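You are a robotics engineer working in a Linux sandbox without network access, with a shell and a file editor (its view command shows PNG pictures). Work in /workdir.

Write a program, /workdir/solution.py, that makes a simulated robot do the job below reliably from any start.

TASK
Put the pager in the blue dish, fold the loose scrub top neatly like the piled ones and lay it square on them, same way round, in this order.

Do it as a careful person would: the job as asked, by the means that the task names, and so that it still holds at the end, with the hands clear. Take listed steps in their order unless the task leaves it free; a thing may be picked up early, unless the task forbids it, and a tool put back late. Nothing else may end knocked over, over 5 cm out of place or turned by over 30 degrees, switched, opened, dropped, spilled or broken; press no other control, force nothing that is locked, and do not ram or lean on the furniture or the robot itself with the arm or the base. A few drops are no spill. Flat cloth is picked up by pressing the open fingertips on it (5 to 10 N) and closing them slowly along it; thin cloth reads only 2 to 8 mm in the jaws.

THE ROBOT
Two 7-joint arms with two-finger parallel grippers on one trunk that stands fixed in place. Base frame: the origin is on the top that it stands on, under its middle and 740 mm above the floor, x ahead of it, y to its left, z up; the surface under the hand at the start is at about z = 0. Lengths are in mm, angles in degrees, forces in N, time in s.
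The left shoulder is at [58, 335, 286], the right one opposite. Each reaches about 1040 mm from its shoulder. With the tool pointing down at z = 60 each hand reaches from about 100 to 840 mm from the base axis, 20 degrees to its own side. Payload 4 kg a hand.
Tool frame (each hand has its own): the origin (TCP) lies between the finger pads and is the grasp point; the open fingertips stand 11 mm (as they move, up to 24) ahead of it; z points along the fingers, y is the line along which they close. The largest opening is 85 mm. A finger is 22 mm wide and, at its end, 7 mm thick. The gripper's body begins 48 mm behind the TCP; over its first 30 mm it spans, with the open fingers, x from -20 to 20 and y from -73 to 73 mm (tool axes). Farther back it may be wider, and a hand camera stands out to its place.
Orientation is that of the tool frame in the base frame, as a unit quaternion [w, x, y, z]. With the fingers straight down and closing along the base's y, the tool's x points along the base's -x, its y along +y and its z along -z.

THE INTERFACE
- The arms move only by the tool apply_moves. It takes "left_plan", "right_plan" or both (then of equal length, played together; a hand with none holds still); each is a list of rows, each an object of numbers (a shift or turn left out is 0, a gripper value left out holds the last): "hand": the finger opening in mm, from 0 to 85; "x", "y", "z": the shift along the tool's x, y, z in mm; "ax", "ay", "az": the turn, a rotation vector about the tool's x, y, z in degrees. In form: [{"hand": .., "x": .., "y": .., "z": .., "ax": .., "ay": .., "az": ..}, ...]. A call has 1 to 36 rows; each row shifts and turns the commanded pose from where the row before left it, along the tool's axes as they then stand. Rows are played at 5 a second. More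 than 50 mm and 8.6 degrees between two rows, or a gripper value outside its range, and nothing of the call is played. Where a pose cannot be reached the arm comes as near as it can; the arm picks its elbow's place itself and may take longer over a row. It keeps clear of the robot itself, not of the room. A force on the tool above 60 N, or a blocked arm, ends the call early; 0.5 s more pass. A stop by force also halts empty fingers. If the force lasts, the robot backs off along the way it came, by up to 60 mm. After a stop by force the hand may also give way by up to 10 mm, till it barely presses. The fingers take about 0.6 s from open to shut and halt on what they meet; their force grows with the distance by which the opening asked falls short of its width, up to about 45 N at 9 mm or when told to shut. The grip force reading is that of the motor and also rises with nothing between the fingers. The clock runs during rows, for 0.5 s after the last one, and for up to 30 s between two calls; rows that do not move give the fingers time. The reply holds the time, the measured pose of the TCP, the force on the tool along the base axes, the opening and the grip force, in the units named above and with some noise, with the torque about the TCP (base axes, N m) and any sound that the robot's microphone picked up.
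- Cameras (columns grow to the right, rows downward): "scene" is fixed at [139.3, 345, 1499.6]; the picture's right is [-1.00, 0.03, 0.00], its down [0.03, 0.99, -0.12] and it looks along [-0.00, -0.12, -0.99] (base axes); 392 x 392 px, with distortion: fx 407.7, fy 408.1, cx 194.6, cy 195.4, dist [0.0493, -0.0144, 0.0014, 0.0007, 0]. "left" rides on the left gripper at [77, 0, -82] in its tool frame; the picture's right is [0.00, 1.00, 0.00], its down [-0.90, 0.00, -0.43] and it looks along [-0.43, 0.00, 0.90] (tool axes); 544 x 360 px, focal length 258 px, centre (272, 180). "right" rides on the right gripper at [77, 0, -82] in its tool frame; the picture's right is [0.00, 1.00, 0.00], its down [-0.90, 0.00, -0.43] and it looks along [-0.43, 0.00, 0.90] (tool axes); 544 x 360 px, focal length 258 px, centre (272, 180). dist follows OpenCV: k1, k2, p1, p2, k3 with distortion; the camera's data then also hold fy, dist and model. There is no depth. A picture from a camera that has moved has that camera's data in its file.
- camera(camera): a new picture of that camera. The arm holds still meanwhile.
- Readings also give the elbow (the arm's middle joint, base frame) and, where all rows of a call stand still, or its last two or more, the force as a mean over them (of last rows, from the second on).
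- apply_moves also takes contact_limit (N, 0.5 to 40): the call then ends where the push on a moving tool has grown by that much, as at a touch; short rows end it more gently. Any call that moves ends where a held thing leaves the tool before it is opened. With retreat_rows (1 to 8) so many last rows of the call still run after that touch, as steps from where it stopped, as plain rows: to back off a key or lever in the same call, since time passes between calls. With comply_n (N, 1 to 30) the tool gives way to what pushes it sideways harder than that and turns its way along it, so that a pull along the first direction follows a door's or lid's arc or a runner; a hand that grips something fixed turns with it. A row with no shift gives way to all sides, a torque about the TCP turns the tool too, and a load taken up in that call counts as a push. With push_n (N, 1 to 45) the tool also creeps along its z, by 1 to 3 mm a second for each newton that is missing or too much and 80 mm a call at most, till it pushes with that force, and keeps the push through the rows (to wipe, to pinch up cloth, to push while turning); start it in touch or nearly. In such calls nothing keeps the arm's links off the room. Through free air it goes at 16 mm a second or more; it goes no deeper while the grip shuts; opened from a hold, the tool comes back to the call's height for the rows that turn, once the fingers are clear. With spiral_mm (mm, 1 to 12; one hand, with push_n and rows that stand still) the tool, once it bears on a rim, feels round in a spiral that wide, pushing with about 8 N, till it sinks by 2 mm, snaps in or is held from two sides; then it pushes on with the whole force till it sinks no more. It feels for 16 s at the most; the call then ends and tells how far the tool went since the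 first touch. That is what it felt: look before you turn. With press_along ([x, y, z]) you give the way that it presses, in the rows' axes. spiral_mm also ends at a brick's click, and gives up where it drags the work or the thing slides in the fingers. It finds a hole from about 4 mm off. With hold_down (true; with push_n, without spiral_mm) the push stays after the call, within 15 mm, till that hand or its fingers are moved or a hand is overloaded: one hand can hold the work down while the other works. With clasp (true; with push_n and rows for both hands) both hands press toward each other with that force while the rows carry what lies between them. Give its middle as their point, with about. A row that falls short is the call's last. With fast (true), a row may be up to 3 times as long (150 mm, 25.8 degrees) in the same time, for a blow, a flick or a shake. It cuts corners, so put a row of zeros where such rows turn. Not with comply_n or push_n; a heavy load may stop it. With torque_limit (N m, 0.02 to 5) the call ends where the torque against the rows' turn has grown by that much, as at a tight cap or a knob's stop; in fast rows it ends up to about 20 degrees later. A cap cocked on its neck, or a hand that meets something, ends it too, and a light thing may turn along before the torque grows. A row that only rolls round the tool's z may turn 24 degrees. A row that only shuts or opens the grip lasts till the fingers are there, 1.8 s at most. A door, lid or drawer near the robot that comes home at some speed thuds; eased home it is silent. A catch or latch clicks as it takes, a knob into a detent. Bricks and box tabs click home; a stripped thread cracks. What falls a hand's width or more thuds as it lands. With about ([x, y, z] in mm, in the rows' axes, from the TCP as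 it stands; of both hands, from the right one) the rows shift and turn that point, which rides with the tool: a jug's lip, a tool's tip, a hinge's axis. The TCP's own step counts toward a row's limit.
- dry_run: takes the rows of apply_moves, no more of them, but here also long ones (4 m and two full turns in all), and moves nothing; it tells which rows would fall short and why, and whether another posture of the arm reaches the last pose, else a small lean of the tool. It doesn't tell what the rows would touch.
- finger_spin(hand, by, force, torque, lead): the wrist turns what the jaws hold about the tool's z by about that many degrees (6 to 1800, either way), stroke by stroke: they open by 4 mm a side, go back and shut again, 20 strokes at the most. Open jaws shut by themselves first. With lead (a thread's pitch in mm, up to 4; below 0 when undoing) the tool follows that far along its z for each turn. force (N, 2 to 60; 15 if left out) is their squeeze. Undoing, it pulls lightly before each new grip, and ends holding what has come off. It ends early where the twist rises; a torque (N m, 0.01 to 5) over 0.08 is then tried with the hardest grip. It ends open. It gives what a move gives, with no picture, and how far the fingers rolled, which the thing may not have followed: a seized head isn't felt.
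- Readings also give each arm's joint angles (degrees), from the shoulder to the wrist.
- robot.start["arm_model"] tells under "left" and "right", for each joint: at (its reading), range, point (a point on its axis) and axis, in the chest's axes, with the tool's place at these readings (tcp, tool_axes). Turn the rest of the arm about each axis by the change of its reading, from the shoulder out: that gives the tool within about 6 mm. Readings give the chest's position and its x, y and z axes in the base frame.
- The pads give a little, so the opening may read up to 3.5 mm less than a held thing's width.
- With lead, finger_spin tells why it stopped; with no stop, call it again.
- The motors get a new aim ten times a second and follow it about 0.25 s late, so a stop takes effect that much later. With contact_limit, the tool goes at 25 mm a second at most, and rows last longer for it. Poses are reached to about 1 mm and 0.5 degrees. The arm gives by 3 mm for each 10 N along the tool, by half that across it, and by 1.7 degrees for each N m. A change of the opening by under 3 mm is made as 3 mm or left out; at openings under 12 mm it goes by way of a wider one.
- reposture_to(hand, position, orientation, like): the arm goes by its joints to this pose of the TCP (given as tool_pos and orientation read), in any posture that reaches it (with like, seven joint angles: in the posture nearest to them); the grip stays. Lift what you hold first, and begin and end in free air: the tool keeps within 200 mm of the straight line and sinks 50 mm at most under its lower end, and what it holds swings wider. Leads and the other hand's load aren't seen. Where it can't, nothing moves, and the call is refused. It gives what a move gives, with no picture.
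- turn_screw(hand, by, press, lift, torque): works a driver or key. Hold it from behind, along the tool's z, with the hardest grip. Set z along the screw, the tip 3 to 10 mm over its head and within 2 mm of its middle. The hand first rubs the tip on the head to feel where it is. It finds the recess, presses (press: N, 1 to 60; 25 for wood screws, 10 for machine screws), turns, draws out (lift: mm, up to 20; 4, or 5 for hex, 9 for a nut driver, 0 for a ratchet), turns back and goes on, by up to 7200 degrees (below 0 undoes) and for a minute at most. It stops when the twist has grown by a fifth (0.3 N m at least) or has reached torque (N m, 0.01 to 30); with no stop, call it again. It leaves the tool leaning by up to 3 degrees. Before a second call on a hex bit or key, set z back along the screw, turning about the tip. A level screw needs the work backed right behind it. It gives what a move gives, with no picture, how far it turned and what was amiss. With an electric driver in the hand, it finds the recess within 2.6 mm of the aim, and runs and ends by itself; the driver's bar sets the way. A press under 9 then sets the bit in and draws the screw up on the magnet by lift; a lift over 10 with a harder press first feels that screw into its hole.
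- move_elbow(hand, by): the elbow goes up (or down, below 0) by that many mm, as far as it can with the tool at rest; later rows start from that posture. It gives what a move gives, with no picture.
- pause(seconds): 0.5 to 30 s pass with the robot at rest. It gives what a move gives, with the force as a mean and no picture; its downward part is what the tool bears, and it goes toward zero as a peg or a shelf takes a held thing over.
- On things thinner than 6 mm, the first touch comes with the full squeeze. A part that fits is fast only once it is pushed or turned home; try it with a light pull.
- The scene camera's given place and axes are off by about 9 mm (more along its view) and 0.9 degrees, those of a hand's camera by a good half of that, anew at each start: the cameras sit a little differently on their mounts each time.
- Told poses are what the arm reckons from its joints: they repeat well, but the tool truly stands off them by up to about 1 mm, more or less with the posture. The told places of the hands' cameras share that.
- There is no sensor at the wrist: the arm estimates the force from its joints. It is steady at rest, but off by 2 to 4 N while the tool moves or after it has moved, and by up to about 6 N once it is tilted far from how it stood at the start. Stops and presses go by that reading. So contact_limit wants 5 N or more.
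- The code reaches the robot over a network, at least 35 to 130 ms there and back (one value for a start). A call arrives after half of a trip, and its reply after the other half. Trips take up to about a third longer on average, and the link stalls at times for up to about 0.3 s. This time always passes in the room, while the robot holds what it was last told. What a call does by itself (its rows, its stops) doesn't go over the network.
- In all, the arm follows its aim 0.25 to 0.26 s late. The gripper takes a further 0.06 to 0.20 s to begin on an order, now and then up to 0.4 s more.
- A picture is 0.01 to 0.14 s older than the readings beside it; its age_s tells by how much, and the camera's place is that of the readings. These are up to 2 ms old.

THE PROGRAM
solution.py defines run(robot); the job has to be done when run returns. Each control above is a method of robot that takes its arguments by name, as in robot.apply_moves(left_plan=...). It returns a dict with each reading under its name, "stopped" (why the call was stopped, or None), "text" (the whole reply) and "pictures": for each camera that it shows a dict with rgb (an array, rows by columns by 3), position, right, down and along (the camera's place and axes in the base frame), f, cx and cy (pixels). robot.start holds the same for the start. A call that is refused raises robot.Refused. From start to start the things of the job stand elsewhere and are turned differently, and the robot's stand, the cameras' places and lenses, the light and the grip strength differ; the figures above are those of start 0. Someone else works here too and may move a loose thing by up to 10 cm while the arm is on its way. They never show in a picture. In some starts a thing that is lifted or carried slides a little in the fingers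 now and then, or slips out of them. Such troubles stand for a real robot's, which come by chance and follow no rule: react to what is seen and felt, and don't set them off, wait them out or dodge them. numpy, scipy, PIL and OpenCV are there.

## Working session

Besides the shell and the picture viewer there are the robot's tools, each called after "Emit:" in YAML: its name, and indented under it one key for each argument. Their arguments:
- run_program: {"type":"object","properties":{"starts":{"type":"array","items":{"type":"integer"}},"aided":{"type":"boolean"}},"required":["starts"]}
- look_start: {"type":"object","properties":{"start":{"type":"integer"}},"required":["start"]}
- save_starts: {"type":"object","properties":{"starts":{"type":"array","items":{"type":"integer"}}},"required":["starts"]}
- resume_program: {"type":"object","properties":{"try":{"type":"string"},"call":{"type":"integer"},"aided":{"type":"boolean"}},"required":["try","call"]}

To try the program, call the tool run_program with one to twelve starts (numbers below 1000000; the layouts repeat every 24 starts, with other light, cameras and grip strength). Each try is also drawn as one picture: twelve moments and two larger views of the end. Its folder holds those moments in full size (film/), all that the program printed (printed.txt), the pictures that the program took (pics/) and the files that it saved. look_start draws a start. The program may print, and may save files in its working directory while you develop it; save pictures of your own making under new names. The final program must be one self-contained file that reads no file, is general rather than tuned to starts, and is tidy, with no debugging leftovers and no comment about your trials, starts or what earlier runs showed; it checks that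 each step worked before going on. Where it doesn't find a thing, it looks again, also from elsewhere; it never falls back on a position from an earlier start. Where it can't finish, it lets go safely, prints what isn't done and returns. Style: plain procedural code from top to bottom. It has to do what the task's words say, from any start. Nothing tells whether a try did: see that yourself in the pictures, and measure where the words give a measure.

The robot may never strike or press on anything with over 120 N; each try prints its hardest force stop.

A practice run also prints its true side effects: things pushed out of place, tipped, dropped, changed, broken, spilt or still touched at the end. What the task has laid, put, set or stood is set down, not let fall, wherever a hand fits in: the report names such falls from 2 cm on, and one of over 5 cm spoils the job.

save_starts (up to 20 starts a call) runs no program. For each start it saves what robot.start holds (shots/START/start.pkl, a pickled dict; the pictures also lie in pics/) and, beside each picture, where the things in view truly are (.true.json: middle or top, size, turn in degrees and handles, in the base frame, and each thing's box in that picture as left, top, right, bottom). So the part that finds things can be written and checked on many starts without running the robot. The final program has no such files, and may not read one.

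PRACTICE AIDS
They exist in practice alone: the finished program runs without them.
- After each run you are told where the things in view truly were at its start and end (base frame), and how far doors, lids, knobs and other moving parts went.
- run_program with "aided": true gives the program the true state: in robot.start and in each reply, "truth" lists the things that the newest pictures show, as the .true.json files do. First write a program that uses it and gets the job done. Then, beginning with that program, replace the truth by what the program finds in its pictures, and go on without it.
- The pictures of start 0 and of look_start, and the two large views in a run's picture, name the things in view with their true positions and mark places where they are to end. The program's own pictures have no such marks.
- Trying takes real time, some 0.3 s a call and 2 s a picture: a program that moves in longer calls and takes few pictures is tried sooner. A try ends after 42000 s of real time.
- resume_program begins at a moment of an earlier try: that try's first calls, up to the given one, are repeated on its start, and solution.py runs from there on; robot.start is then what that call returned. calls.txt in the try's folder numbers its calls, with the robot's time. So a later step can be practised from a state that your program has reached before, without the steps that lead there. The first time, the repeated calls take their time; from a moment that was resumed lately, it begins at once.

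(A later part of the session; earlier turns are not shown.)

```bash
cd /workdir; wc -l src/*
```

```text
   97 src/a_head.py
  270 src/b_motion.py
  347 src/c_vision.py
  655 src/d_steps.py
   64 src/z_debug.py
 1433 total
```

View /workdir/dev/t.png

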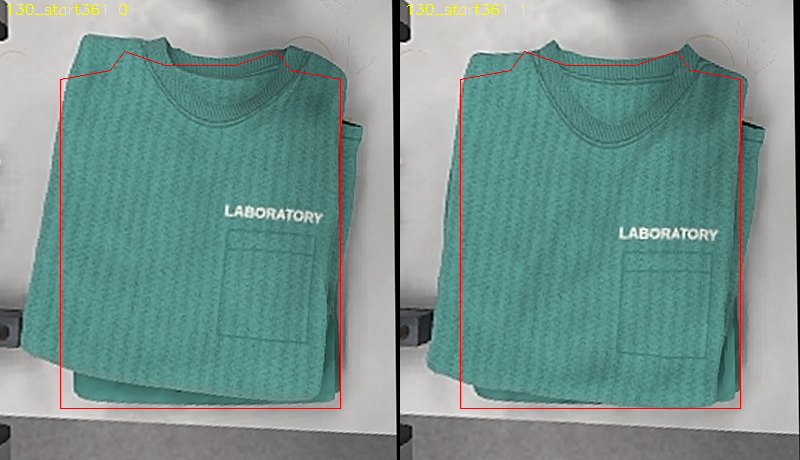

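```bash
cd /workdir && cat src/a_head.py src/b_motion.py
```

```text
"""Put the pager in the blue dish, then fold the loose scrub top and lay it on the pile.

The top is spread face up, turned over with one side folded, and folded on the other side.
It is then folded across by whichever end both hands reach, and laid on the pile face up.
Every step starts from a new picture.
Lengths are in mm, angles in degrees. A frame is (origin xy, azimuth of its x axis).
"""
import contextlib

import cv2
import numpy as np
from scipy.spatial.transform import Rotation

HANDS = ("left", "right")
SHOULDER = {"left": np.array([58.0, 335.0, 286.0]), "right": np.array([58.0, -335.0, 286.0])}
UPPER_ARM, FOREARM, HAND, TIPS = 420.0, 314.0, 309.0, 20.0

TABLE_DEPTH = 715.0
PAGER_SIZE, PAGER_HEIGHT = (72.0, 46.0), 20.0
DISH_SIZE, DISH_HEIGHT = (150.0, 110.0), 25.0
PILE_SIZE = (368.0, 282.0)
PILE_OUTLINE = [(-181, -140), (148, -140), (157, -90), (176, -76), (162, -35), (162, 35),
                (176, 76), (157, 90), (148, 140), (-181, 140), (-181, -140)]

# The top's cut: x runs from the middle of the neck away from the hem, y to the left of that.
NECKLINE = [(0, 0), (3, 35), (10, 60), (20, 76), (2, 91), (-41, 208), (-126, 364)]
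COLLAR_TIP, HEM = 20.0, -660.0
LETTERING = (-172.0, -75.0)
SHOULDER_WIDTH, HEM_WIDTH = 280.0, 277.0

state = {}


class Trouble(Exception):
    """A step did not work out."""


class Slip(Trouble):
    """What the fingers held has left them."""


# ---------------------------------------------------------------- geometry

def unit(angle):
    return np.array([np.cos(np.radians(angle)), np.sin(np.radians(angle))])


def azimuth(vector):
    return float(np.degrees(np.arctan2(vector[1], vector[0])))


def wrap(angle, period=360.0):
    return (angle + period / 2) % period - period / 2


def norm(vector):
    return float(np.linalg.norm(vector))


def xyz(xy, z):
    return np.array([xy[0], xy[1], z], float)


def axes_of(frame):
    return np.array([unit(frame[1]), unit(frame[1] + 90)])


def to_base(frame, points):
    return frame[0] + np.asarray(points, float) @ axes_of(frame)


def to_local(frame, points):
    return (np.asarray(points, float) - frame[0]) @ axes_of(frame).T


def rectangle(size):
    x, y = size[0] / 2, size[1] / 2
    return [(x, -y), (x, y), (-x, y), (-x, -y), (x, -y)]


def clearance(frame, size, points):
    """How far points lie outside a rectangle about a frame's origin; negative inside it."""
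    beyond = abs(to_local(frame, points)) - np.array(size) / 2
    return np.linalg.norm(np.maximum(beyond, 0), axis=-1) + np.minimum(beyond.max(-1), 0)


def shoulder_x(y):
    """Where the top's upper edge is, at y from its middle."""
    return float(np.interp(abs(y), [p[1] for p in NECKLINE], [p[0] for p in NECKLINE]))


def neck_outline(right, left):
    """The top's upper edge from y = right to y = left."""
    ys = sorted({right, left} | {s * y for _, y in NECKLINE for s in (-1, 1) if right < s * y < left})
    return [(shoulder_x(y), y) for y in ys]


# ---------------------------------------------------------------- arms
# An aim is (x, y, z, heading, lean x, lean y): the fingers point down with the camera on the
# side of the heading, and are then leaned about their tips by so many degrees toward x and y.

def reading(hand, name):
    return state["reply"][f"{hand}_{name}"]


def pose_of(hand):
    w, x, y, z = reading(hand, "orientation")
    return np.array(reading(hand, "tool_pos"), float), Rotation.from_quat([x, y, z, w]).as_matrix()


def orientation(heading, lean):
    c, s = unit(heading)
    down = np.array([[c, s, 0], [s, -c, 0], [0, 0, -1]])
    return Rotation.from_rotvec([lean[1], -lean[0], 0], degrees=True).as_matrix() @ down


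def tip_swing(axes):
    """How far a lean about the TCP carries the fingertips."""
    return TIPS * (axes[:, 2] + (0, 0, 1))


def pose_at(target):
    axes = orientation(target[3], target[4:])
    return target[:3] - tip_swing(axes), axes


def outward(hand, position):
    return azimuth(position[:2] - SHOULDER[hand][:2])


def aim_now(hand):
    """The hand's present aim, its heading counted the way the wrist is wound."""
    position, axes = pose_of(hand)
    lean = np.degrees(np.arccos(np.clip(-axes[2, 2], -1, 1))) * unit(azimuth(axes[:, 2]))
    heading = -azimuth(orientation(0, lean).T @ axes[:, 0])
    wound = outward(hand, position) + reading(hand, "joint angles")[6] * (-1 if hand == "left" else 1)
    return np.array([*(position + tip_swing(axes)), wound + wrap(heading - wound), *lean])


def strain(hand, position, leans):
    """For each lean, how far the arm is outside its easy range at this place, or its wrist behind the table."""
    tilt = np.radians(np.linalg.norm(leans, axis=1))
    fingers = np.column_stack([np.radians(leans) * np.sinc(tilt / np.pi)[:, None], -np.cos(tilt)])
    wrist = position - (0, 0, TIPS) - (HAND + TIPS) * fingers - SHOULDER[hand]
    span, radius = np.linalg.norm(wrist, axis=1), np.linalg.norm(wrist[:, :2], axis=1)
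    bend = np.arccos(np.clip((FOREARM ** 2 + span ** 2 - UPPER_ARM ** 2) / (2 * FOREARM * span), -1, 1))
    slope = np.arctan2(wrist[:, 2], radius) - bend
    forearm = np.column_stack([np.cos(slope)[:, None] * wrist[:, :2] / radius[:, None], np.sin(slope)])
    kink = np.degrees(np.arccos(np.clip((forearm * fingers).sum(1), -1, 1)))
    excess = [3 * (span - 711), 3 * (275 - span), 10 * (kink - 106), 150 - radius]
    if "room" in state:
        excess.append(-3 * (to_local(state["room"], (wrist + SHOULDER[hand])[:, :2])[:, 0] + TABLE_DEPTH))
    return (np.maximum(excess, 0) ** 2).sum(0)


def aim(hand, xy, z, heading, lean=(0, 0), level=False):
    """An aim with the asked lean, or the nearest one in easy reach; level keeps the fingertips level."""
    span = np.arange(-76, 77, 2.0)
    changes = span[:, None] * unit(heading) if level else np.stack(np.meshgrid(span, span), -1).reshape(-1, 2)
    position = xyz(xy, z)
    lean = lean + changes[np.argmin(strain(hand, position, lean + changes) + (changes ** 2).sum(1))]
    out = outward(hand, position)
    return np.array([*position, out + wrap(heading - out), *lean])


def shifted(start, xy=(0, 0), z=0):
    return start + [xy[0], xy[1], z, 0, 0, 0]


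def play(paths, openings=(), **options):
    """Plays one row for each aim of each hand's path; the first rows set these openings."""
    for first in range(0, max(map(len, paths.values())), 36):
        plans = {}
        for hand, path in paths.items():
            position, axes = pose_of(hand)
            rows = plans[f"{hand}_plan"] = []
            for k, target in enumerate(path[first:first + 36], first):
                goal, goal_axes = pose_at(target)
                shift = axes.T @ (goal - position)
                turn = Rotation.from_matrix(axes.T @ goal_axes).as_rotvec(degrees=True)
                shift, turn = shift * 49.5 / max(49.5, norm(shift)), turn * 8.5 / max(8.5, norm(turn))
                position, axes = position + axes @ shift, axes @ Rotation.from_rotvec(turn, degrees=True).as_matrix()
                rows.append(dict(zip(("x", "y", "z", "ax", "ay", "az"), np.round([*shift, *turn], 3).tolist())))
                if k < len(openings):
                    rows[-1]["hand"] = float(openings[k])
        state["reply"] = state["robot"].apply_moves(**plans, **options)
        dbg_call(paths, first, options) #DBG
        stopped = state["reply"]["stopped"]
        if stopped and "contact_limit" in options:
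            return
        if stopped:
            raise Slip("it slipped out of the fingers") if "left the tool" in stopped else Trouble(stopped)


def move(ways, step=45, opening=None, **options):
    """Moves the hands together through their lists of aims, by at most step mm a row."""
    paths = {hand: [aim_now(hand)] for hand in ways}
    for targets in zip(*ways.values()):
        changes = [target - paths[hand][-1] for hand, target in zip(ways, targets)]
        count = int(np.ceil(max(max(norm(change[:3]) / step, norm(change[3:]) / 7.5, 1) for change in changes)))
        for hand, change in zip(ways, changes):
            start = paths[hand][-1]
            paths[hand] += [start + change * k / count for k in range(1, count + 1)]
    play({hand: path[1:] for hand, path in paths.items()}, [] if opening is None else [opening], **options)


def arrived(hand, target, slack):
    return norm(target[:3] - aim_now(hand)[:3]) < slack


def reposture(hand, target):
    """Brings the arm to an aim by its joints, with the elbow up. Tells whether it could."""
    sign, out = (-1 if hand == "left" else 1), outward(hand, target)
    position, axes = pose_at(target)
    x, y, z, w = Rotation.from_matrix(axes).as_quat().tolist()
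    like = [sign * out, 30, 0, 80, 0, 70, sign * float(target[3] - out)]
    dbg('   untwist', hand, target.round(), reading(hand, "joint angles")) #DBG
    try:
        state["reply"] = state["robot"].reposture_to(hand=hand, position=position.tolist(), orientation=[w, x, y, z],
                                                     like=like)
    except state["robot"].Refused as refusal:
        dbg('   refused', str(refusal)[:150]) #DBG
        return False
    dbg('   ->', reading(hand, "joint angles")) #DBG
    return True


def untwist(hand, target):
    """Brings the arm to an aim in free air with its elbow up; by way of a roomier place if need be."""
    if reposture(hand, target):
        return
    roomy = SHOULDER[hand][:2] + 420 * unit(np.clip(outward(hand, target), -45, 45))
    if reposture(hand, aim(hand, roomy, max(target[2], 200), target[3])):
        move({hand: [target]})
        dbg('   -> via', reading(hand, "joint angles")) #DBG
    if not arrived(hand, target, 40):
        raise Trouble(f"the {hand} arm cannot get there")


def travel(targets):
    """Brings the open hands through free air to {hand: aim}, unless they are there."""
    if any(norm(target - aim_now(hand)) > 6 or reading(hand, "width") < 80 for hand, target in targets.items()):
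        move({hand: [target] for hand, target in targets.items()}, opening=85)
    for hand, target in targets.items():
        if norm(target - aim_now(hand)) > 40 or abs(reading(hand, "joint angles")[2]) > 60:
            untwist(hand, target)


def set_opening(hands, opening):
    play({hand: [aim_now(hand)] for hand in hands}, [opening])


def rise(hands, by=80, opening=None):
    move({hand: [shifted(aim_now(hand), z=by)] for hand in hands}, opening=opening)


def tip_height(target, opening=0):
    """How high an aim is when the fingertips touch the table."""
    axes = orientation(target[3], target[4:])
    return TIPS - axes[2, 2] * (np.interp(opening, [0, 40, 60, 85], [23, 22, 19, 11]) - TIPS) + 11 * abs(axes[2, 0])


def holds(hand):
    return 1.0 < reading(hand, "width") < 25


def lean_grip(hand, lean):
    """Leans a hand that has pinched up a ridge along that ridge, its grip loosened so as not to twist it."""
    start = aim_now(hand)
    target = np.array([*start[:4], *(lean * unit(outward(hand, start)))])
    target[2] = tip_height(target) + 7
    set_opening([hand], 30)
    move({hand: [shifted(start, z=4), target]})
    set_opening([hand], 0)
    dbg_status('leaned %d' % lean) #DBG


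def pinch(spots, opening=36, height=1.5, inward=None, tilt=0, creep=0, sweep=0, corners=()):
    """Pinches up cloth at {hand: (xy, heading, lean to take on afterward)}; corners names the hands at one.

    At an edge, inward points onto the cloth: tilt lowers the outer finger, which first sweeps
    the edge inward with the inner one in the air, and the hand creeps inward as it shuts.
    """
    manner = (opening, height, inward, tilt, creep, sweep, corners)
    way = np.zeros(2) if inward is None else unit(inward)
    todo = list(spots)
    for attempt in range(3):
        ways = {}
        for hand in todo:
            xy, heading, _ = spots[hand]
            target = aim(hand, xy, 22, heading, tilt * way, level=True)
            down = shifted(target, z=height + tip_height(target) - 22)
            steep = down + [0, 0, 6, 0, *(9 * way)] if sweep else down
            ways[hand] = [shifted(steep, -sweep * way, z) for z in (70, 40, 10, 4, 0)]
            if sweep:
                ways[hand] += [shifted(steep, -share * sweep * way) for share in (0.75, 0.5, 0.25, 0)] + [down]
        move(ways, opening=opening)
        if not all(arrived(hand, aims[-1], 20) for hand, aims in ways.items()):
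            dbg('   approach fell short') #DBG
            move({hand: [shifted(aims[-1], z=30), aims[-1]] for hand, aims in ways.items()})
        shares = np.array([0, *np.linspace(0, 1, max(7, round(opening / 7))), 1])
        play({hand: [shifted(aim_now(hand), share * creep * way) for share in shares] for hand in todo},
             opening * (1 - shares), push_n=7.5 + attempt)
        dbg_status('pinch') #DBG
        todo = [hand for hand in todo if not holds(hand)]
        if not todo:
            break
        opening = min(85, opening + 8)
        rise(todo, 40, opening)
    else:
        raise Trouble("the fingers could not pinch up the cloth")
    for hand, spot in spots.items():
        if spot[2]:
            lean_grip(hand, spot[2])
        edge = None if hand in corners else spot[1] + 90
        state["pinches"][hand] = spot, manner, edge, list(state["pictures"].values())
    state["pinched at"] = {hand: aim_now(hand) for hand in HANDS}


def release(direction, stroke, opening=36):
    """Opens the hands and strokes the cloth's end flat along a direction, through [(distance, rise, lean), ...]."""
    dips = {hand: opening / 2 * abs(pose_of(hand)[1][2, 1]) for hand in HANDS}
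    play({hand: [shifted(aim_now(hand), z=max(0, dip - 4))] for hand, dip in dips.items()}, [opening])
    way, starts = unit(direction), {hand: aim_now(hand) for hand in HANDS}
    move({hand: [aim(hand, now[:2] + d * way, now[2] + z, now[3], now[4:] + lean * way) for d, z, lean in stroke]
          for hand, now in starts.items()}, 15)
    rise(HANDS, 85)


def unpinch(direction, opening, floor):
    """Sets pinched ridges down so that their feet trail toward a direction, and draws them out that way."""
    way, dip, arcs, paths = unit(direction), 0.2, {}, {}
    shares = np.array([0, 0, 0, 0, *np.linspace(0.15, 1, 11)])

    def tilt_error(target):
        closing = orientation(target[3], target[4:])[:, 1]
        return abs(closing[2] * np.sign(closing[:2] @ way) + dip)

    for hand, outboard in zip(HANDS, (unit(direction - 90), unit(direction + 90))):
        start = aim_now(hand)
        turn = np.array([0, 0, 0, 1, 0, 0] if norm(start[4:]) > 40 else [0, 0, 0, 0, *way])
        ends = [aim(hand, start[:2] + x * way + y * outboard, floor + 35, start[3], start[4:])
                for x, y in ((-42, 0), (opening / 2 + 3, 4))]
        first, last = (min((end + angle * turn for angle in range(-50, 51)), key=tilt_error) for end in ends)
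        paths[hand] = np.linspace(first, last, len(shares))
        for share, target in zip(shares, paths[hand]):
            target[2] = floor + 7 - 3 * share + tip_height(target, share * opening) + share * opening / 2 * dip
        arcs[hand] = [shifted(paths[hand][0], x * way, z) for x, z in ((33, 50), (17, 33), (5, 16), (0, 5))]
    move(arcs, 10)
    play(paths, opening * shares)
    dbg_status('drawn'); dbg_peek() #DBG
    rise(HANDS)


def press_and_slide(ways, z, push, opening):
    """Presses the fingertips lightly on the cloth at height z and slides it along {hand: [(xy, heading), ...]}."""
    paths = {}
    for hand, way in ways.items():
        aims = [aim(hand, xy, z + 19, heading, level=True) for xy, heading in way]
        paths[hand] = [shifted(target, z=tip_height(target, opening) - 19) for target in aims]
    move({hand: [shifted(path[0], z=75)] for hand, path in paths.items()}, opening=opening)
    move({hand: [shifted(path[0], z=10), path[0]] for hand, path in paths.items()}, 25)
    play({hand: path[:1] * 3 + path for hand, path in paths.items()}, push_n=push)
    dbg_status('slid') #DBG
    rise(ways)
```

```bash
cd /workdir && sed -n 1,340p src/d_steps.py
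```

```text
# ---------------------------------------------------------------- looking

def calibrate(hand, picture):
    """How a hand's camera sits on its mount, by this picture and the earlier ones."""
    opening, errors = reading(hand, "width"), state["mount errors"][hand]
    if opening > 80 and len(errors) < 5:
        error = mount_error(picture, pose_of(hand), opening)
        if error is not None:
            errors.append(error)
            dbg('  mount', hand, error * [1, 1, 1, 57.3]) #DBG
    return np.median(errors, 0) if errors else np.zeros(4)


def look(hand):
    """A new, prepared picture from a hand's camera."""
    picture = state["robot"].camera(camera=hand)["pictures"][hand]
    dbg_look(hand, picture) #DBG
    state["pictures"][hand] = prepare(picture, pose_of(hand), reading(hand, "width"), calibrate(hand, picture))
    return state["pictures"][hand]


def viewpoint(hand, xy, z, heading):
    """An aim at height z that shows xy; where the hand has to lean, it stays back."""
    lean, inward = 6 * unit(heading) * (z > 350), -unit(outward(hand, xy))
    for back in range(0, 400, 20):
        target = aim(hand, xy + back * inward, z, heading, lean)
        if z * np.tan(np.radians((lean - target[4:]) @ inward)) < back + 40:
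            break
    return target


def hover(spots):
    """Brings the open hands to where they show {hand: (xy, z, heading)}."""
    travel({hand: viewpoint(hand, *spot) for hand, spot in spots.items()})


def seek(hand, name, spot, find):
    """Looks from (xy, z, heading) till find() sees the thing, from higher up and other sides if need be."""
    xy, z, heading = spot
    for higher, turn in ((0, 0), (100, -35), (min(300, 520 - z), 25)):
        hover({hand: (xy, z + higher, heading + turn)})
        found = find([look(hand)])
        if found is not None:
            return found
        dbg('  not seen:', name) #DBG
    raise Trouble(f"could not find {name}")


def easy_heading(hand, xy, heading):
    """This heading or its opposite: the one that winds the wrist less and keeps the camera off the robot."""
    out = outward(hand, xy)

    def trouble(angle):
        posts = (np.zeros(2), SHOULDER[HANDS[hand == "left"]][:2])
        return abs(angle - out) + 2 * max(0, 150 - min(norm(xy + 77 * unit(angle) - post) for post in posts))

    return min((out + wrap(heading + turn - out) for turn in (0, 180)), key=trouble)


# ---------------------------------------------------------------- carrying cloth

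def retake(hands):
    """After a slip: a hand that still holds goes back, and the other pinches the cloth up where it fell."""
    stopped = state["reply"]["stopped"] or ""
    lost = [hand for hand in hands if reading(hand, "width") < 0.3 or f"({hand} hand)" in stopped]
    gone = {hand: aim_now(hand) - state["pinched at"][hand] for hand in hands}
    if max(norm(way[:3]) for way in gone.values()) > 280:
        raise Trouble("the top slipped out of the fingers in mid-air")
    print("The top slipped out of the fingers; taking it anew.")
    dbg_status('SLIP') #DBG
    move({hand: [shifted(state["pinched at"][hand], z=150 if hand in lost else 8)] for hand in hands}, 25)
    for hand in lost:
        (xy, heading, lean), manner, edge, before = state["pinches"][hand]
        drawn_along = gone[hand][:2] * (0.35 if len(hands) == 1 else 0.1)
        shift = seek(hand, "the cloth that slipped", (xy, 190, heading),
                     lambda pictures: outline_shift(before, pictures, xy, drawn_along, edge))
        pinch({hand: (xy + shift, heading, lean)}, *manner)
    dbg_peek() #DBG


def carry(ways, step=35):
    """Carries pinched cloth through {hand: [(xy, z, heading), ...]}, and takes it anew if it slips."""
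    for tries_left in (2, 1, 0):
        with contextlib.suppress(Slip):
            move({hand: [aim(hand, *point) for point in way] for hand, way in ways.items()}, step)
            dbg_status('carried') #DBG
            if all(reading(hand, "width") >= 0.3 for hand in ways):
                return
        if tries_left:
            retake(ways)
    raise Trouble("the top would not stay in the fingers")


# ---------------------------------------------------------------- places
# In the room's frame x = 0 is the table's far edge and y = 0 the side of the pile.
# The top is folded in a lane along the robot's front: x = 0 is its near fold, y = 0 its hem.

def room(x, y):
    return to_base(state["room"], (x, y))


def in_room(xy):
    return to_local(state["room"], xy)


def lane(x, y):
    return to_base(state["lane"], (x, y))


def facing(angle):
    return state["lane"][1] + angle


def off_pile(points):
    return clearance(state["pile"], PILE_SIZE, points)


def set_room(edge, pile):
    side = to_local(edge, to_base(pile, PILE_OUTLINE))[:, 1].max() + 8
    state["room"], state["pile"] = (to_base(edge, (0, side)), edge[1]), pile


def set_lane():
    """Lays the lane clear of the pile, the dish, the arms' feet and the table's edges.

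    Its side is 1 if it lies to the robot's left, where both hands reach the hem, and -1 if it
    lies to the right, where both reach the shoulders.
    """
    origins = np.stack(np.meshgrid(np.arange(80, 190, 3.0), np.arange(-600, 0, 3.0)), -1).reshape(-1, 1, 2)
    cloth = [(x, y) for x in range(0, 391, 39) for y in (0, 40, 80, 120, 250, 400, 550)]
    choices = []
    for angle in range(-15, 16):
        frames = (origins, angle)
        pile = off_pile(to_base(frames, cloth)).min(1)
        hand, collar = (clearance(state["dish"], DISH_SIZE, to_base(frames, points)).min(1) for points in
                        ([(-45, 640), (0, 655)], [(60, 685), (135, 670), (210, 685), (340, 625)]))
        depths = -in_room(to_base(frames, [(415, 550), (275, 650), (0, 0)]))[..., 0]
        feet = -to_local(frames, [SHOULDER[name][:2] for name in HANDS])[..., 0].max(1)
        wishes = ((pile, 44, 4), (pile, 56, 0.1), (hand, 12, 2), (collar, 0, 0.1), (feet, 100, 0.5),
                  (depths.min(1), 22, 1), (TABLE_DEPTH - depths.max(1), 0, 2))
        cost = sum(weight * np.maximum(least - gap, 0) ** 2 for gap, least, weight in wishes)
        ahead, aside = (to_base(frames, (0, -HEM / 2))[:, 0] @ axes_of((0, angle)).T).T
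        cost = cost + 2 * angle ** 2 + 0.1 * (ahead - 167) ** 2 + 0.02 * (abs(aside) - 210) ** 2
        choices.append((cost.min(), angle, origins[cost.argmin(), 0]))
    _, angle, origin = min(choices)
    state["lane"] = (origin, float(angle))
    state["side"] = 1 if lane(0, -HEM / 2)[1] > 0 else -1


# ---------------------------------------------------------------- the steps

def survey():
    """Finds the table's edge, the pile, the loose top, the dish and the pager."""
    finders = {"edge": find_table_edge,
               "pile": lambda pictures: find_pile(pictures, (450, 0), 850, 50),
               "top": lambda pictures: find_loose_top(pictures, (450, 0), 850),
               "dish": lambda pictures: find_dish(pictures, (450, 0), 850),
               "pager": lambda pictures: find_pager(pictures[-1:], (350, -200), 550)
               or find_pager(pictures[-2:-1], (350, 200), 550)}
    found = dict.fromkeys(finders)
    for hand in HANDS:
        if hand in state["reply"]["pictures"]:
            calibrate(hand, state["reply"]["pictures"][hand])
    for spots in (((380, 300), (380, -300)), ((450, 50), (680, -470)), ((250, 600), (300, -100))):
        travel({hand: aim(hand, spot, 490, 0, (12, 0)) for hand, spot in zip(HANDS, spots)})
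        pictures = [look(hand) for hand in HANDS]
        found = {name: found[name] or find(pictures) for name, find in finders.items()}
        if all(found.values()):
            state.update(found)
            set_room(found["edge"], found["pile"])
            dbg('survey', {k: (v[0].round().tolist(), round(v[1], 1)) for k, v in found.items()}) #DBG
            return
    raise Trouble("could not find the " + " or the ".join(name for name in found if not found[name]))


def locate_pager(hand, near):
    """The pager's frame as seen from right above it."""
    for _ in range(4):
        pager = seek(hand, "the pager", (near[0], 150, easy_heading(hand, near[0], near[1])),
                     lambda pictures: find_pager(pictures, near[0], 1.1 * reading(hand, "tool_pos")[2]))
        dbg('  pager', pager[0], round(pager[1]), round(state['score'], 2)) #DBG
        if norm(pager[0] - pose_of(hand)[0][:2]) < 25 and pose_of(hand)[0][2] < 200:
            break
        near = pager
    return pager


def pick_pager(hand, pager):
    """Grips the pager across its width, with the fingertips just clear of what it lies on.

    If a finger lands on something beside it, they go down again less open.
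    """
    heading = easy_heading(hand, pager[0], pager[1])
    for opening in (70, 55):
        move({hand: [aim(hand, pager[0], z, heading, level=True) for z in (90, 50)]}, opening=opening)
        move({hand: [aim(hand, pager[0], 22, heading, level=True)]}, 10, contact_limit=8)
        dbg_status('down on the pager') #DBG
        if aim_now(hand)[2] < 34:
            break
    if state["reply"]["stopped"]:
        rise([hand], 5)
    set_opening([hand], 37)
    dbg_status('gripped') #DBG
    if abs(reading(hand, "width") - PAGER_SIZE[1]) > 6:
        raise Trouble("the fingers missed the pager")
    return aim_now(hand)[2]


def bring_pager(hand, grip_height):
    """Carries the pager low over the table and sets it down in the dish, wherever that now is."""
    start, dish, z = aim_now(hand), state["dish"], grip_height + 45
    heading = easy_heading(hand, dish[0], dish[1] + 90)
    ys = in_room(start[:2])[1], in_room(dish[0])[1]
    way = [shifted(start, z=45)]
    if abs(ys[1] - ys[0]) > 250:
        way += [aim(hand, room(-150, y), z, turn) for y, turn in zip(np.linspace(*ys, 5)[[1, 3]], (start[3], heading))]
    way.append(aim(hand, dish[0], z, heading))
    move({hand: way}, 35)
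    if not arrived(hand, way[-1], 15):
        rise([hand], 70)
        untwist(hand, shifted(way[-1], z=70))
        move({hand: way[-1:]})
    seen = find_outline([look(hand)], "dish", rectangle(DISH_SIZE), dish, DISH_HEIGHT - 2)
    for higher in (130, 260):
        if seen is None:
            move({hand: [aim(hand, dish[0], z + higher, heading)]})
            seen = find_dish([look(hand)], dish[0], 300)
    if seen is None:
        raise Trouble("could not find the dish")
    state["dish"], heading = seen, heading + wrap(seen[1] + 90 - heading, 180)
    move({hand: [aim(hand, seen[0], height, heading, level=True) for height in (z, z - 12)]})
    for limit in (6, 8):
        move({hand: [aim(hand, seen[0], 22, heading, level=True)]}, 10, contact_limit=limit)
        if aim_now(hand)[2] < grip_height + 9:
            break
    if reading(hand, "width") < PAGER_SIZE[1] - 6:
        raise Trouble("the pager slipped out of the fingers")
    if not arrived(hand, xyz(seen[0], grip_height), 20):
        raise Trouble("the pager did not get down into the dish")
    dbg_status('set down') #DBG
    set_opening([hand], 62)
    rise([hand], 60)


def put_pager_in_dish():
    upright = np.zeros((1, 2))
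    hand = min(HANDS, key=lambda hand: sum(strain(hand, xyz(state[name][0], 25), upright)[0]
                                           for name in ("pager", "dish")))
    other = HANDS[hand == "left"]
    hover({other: (SHOULDER[other][:2] + (330, 150 if other == "left" else -150), 350, 0)})
    pager = state["pager"]
    for _ in range(7):
        pager = locate_pager(hand, pager)
        if norm(pager[0] - state["dish"][0]) < 200:
            state["dish"] = seek(hand, "the dish", (state["dish"][0], 220, aim_now(hand)[3]),
                                 lambda pictures: find_dish(pictures, state["dish"][0], 300))
            corners = to_local(state["dish"], to_base(pager, rectangle(PAGER_SIZE)))
            dbg('  in dish', abs(corners).max(0)) #DBG
            if np.all(abs(corners) < np.array(DISH_SIZE) / 2):
                return
        try:
            bring_pager(hand, pick_pager(hand, pager))
        except Trouble as trouble:
            print(f"Taking the pager anew: {trouble}.")
            let_go()
        now = aim_now(hand)
        pager = (now[:2], now[3])
    raise Trouble("the pager would not stay in the fingers")


def over_pile(turn=-90):
    return state["pile"][0], 440, state["pile"][1] + turn


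def over_packet():
    return state["packet"][0], 440, state["packet"][1] - 90 * state["side"]


def locate_pile(turn=-90):
    return seek("right", "the pile", over_pile(turn),
                lambda pictures: find_pile(pictures, state["pile"][0], 420, state.get("pile height", 60) - 10))


def measure_pile():
    """Finds the pile's place and, by a light touch, its height."""
    set_room(state["edge"], locate_pile())
    xy, heading = state["pile"][0], aim_now("right")[3]
    move({"right": [aim("right", xy, 150, heading, level=True)]})
    move({"right": [aim("right", xy, 20, heading, level=True)]}, 10, contact_limit=7)
    state["pile height"] = aim_now("right")[2] - tip_height(aim_now("right"), 85)
    dbg_status('pile height %.1f' % state["pile height"]) #DBG
    rise(["right"], 150)


def locate_shoulder():
    """The loose top's frame as seen from right above its flat shoulder."""
    top = state["top"]
    for _ in range(4):
        hover({"left": (to_base(top, (-55, -230)), 150, top[1] - 28)})
        seen = find_outline([look("left")], "cloth", neck_outline(-330, -60), top, 3, 30)
        if seen is not None and norm(to_local(top, to_base(seen, (-55, -230))) - (-55, -230)) < 20:
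            return seen
        middle = to_base(top, (-150, -50))
        top = seen or seek("left", "the loose top", (middle, 480, top[1]),
                           lambda pictures: find_loose_top(pictures, middle, 600))
    raise Trouble("could not find the loose top's shoulder")


def spread_top():
    """Lifts the top by a shoulder and the hem's corner on that side, and lays it out in the lane, face up."""
    set_lane()
    dbg('lane', state["lane"], state["side"]) #DBG
    top, flip = locate_shoulder(), 90 * (state["side"] - 1)
    pinch({"left": (to_base(top, (shoulder_x(232) - 6.5, -232)), top[1] - 28, 0)})
    carry({"left": [(to_base(top, (-70, -120)), 220, top[1] + 20)]})
    corner = seek("right", "the hem's corner", (to_base(top, (-145, -365)), 170, top[1] + 150 + flip),
                  lambda pictures: find_hem_corner(pictures, top))
    dbg('corner', corner[0], round(corner[1])) #DBG
    pinch({"right": (to_base(corner, (23, 23)), corner[1] + 90 + flip, 0)}, height=-1, corners=["right"])
    near = 115 + max(to_local(state["lane"], SHOULDER[hand][:2])[0] for hand in HANDS)
    far = 453
    while far > 350 and (min(off_pile(lane(far - 5, y)) for y in (25, 125)) < 40 or in_room(lane(far, 605))[0] > 20):
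        far -= 5
    dbg('near', near, 'far', far) #DBG
    way = [(238, 630), (near + 120, 600), (near, far - near + 35), (far - 300, 340), (far, 40)]
    left = [(278, 425, 330, 45), (258, 545, 500, 70)] + [(x, 605, z, 70) for x, z in way]
    right = [(238, 85, 250, 130), (248, 50, 500, 100)] + [(min(x, far - 5), 25, z, 90) for x, z in way]
    carry({"left": [(lane(x, y), z, facing(turn)) for x, y, z, turn in left],
           "right": [(lane(x, y), z, facing(turn + flip)) for x, y, z, turn in right]})
    release(facing(0), [(5, 0, 0), (7, 15, 0)], opening=40)
    state["body"] = (lane(far - 212, 665), facing(90))


def look_at_top(right, left, find_hem):
    """Looks at both ends of the top as it lies in the lane.

    Gives the picture of the neck, the neck's frame and what find_hem() sees in the body's frame.
    """
```

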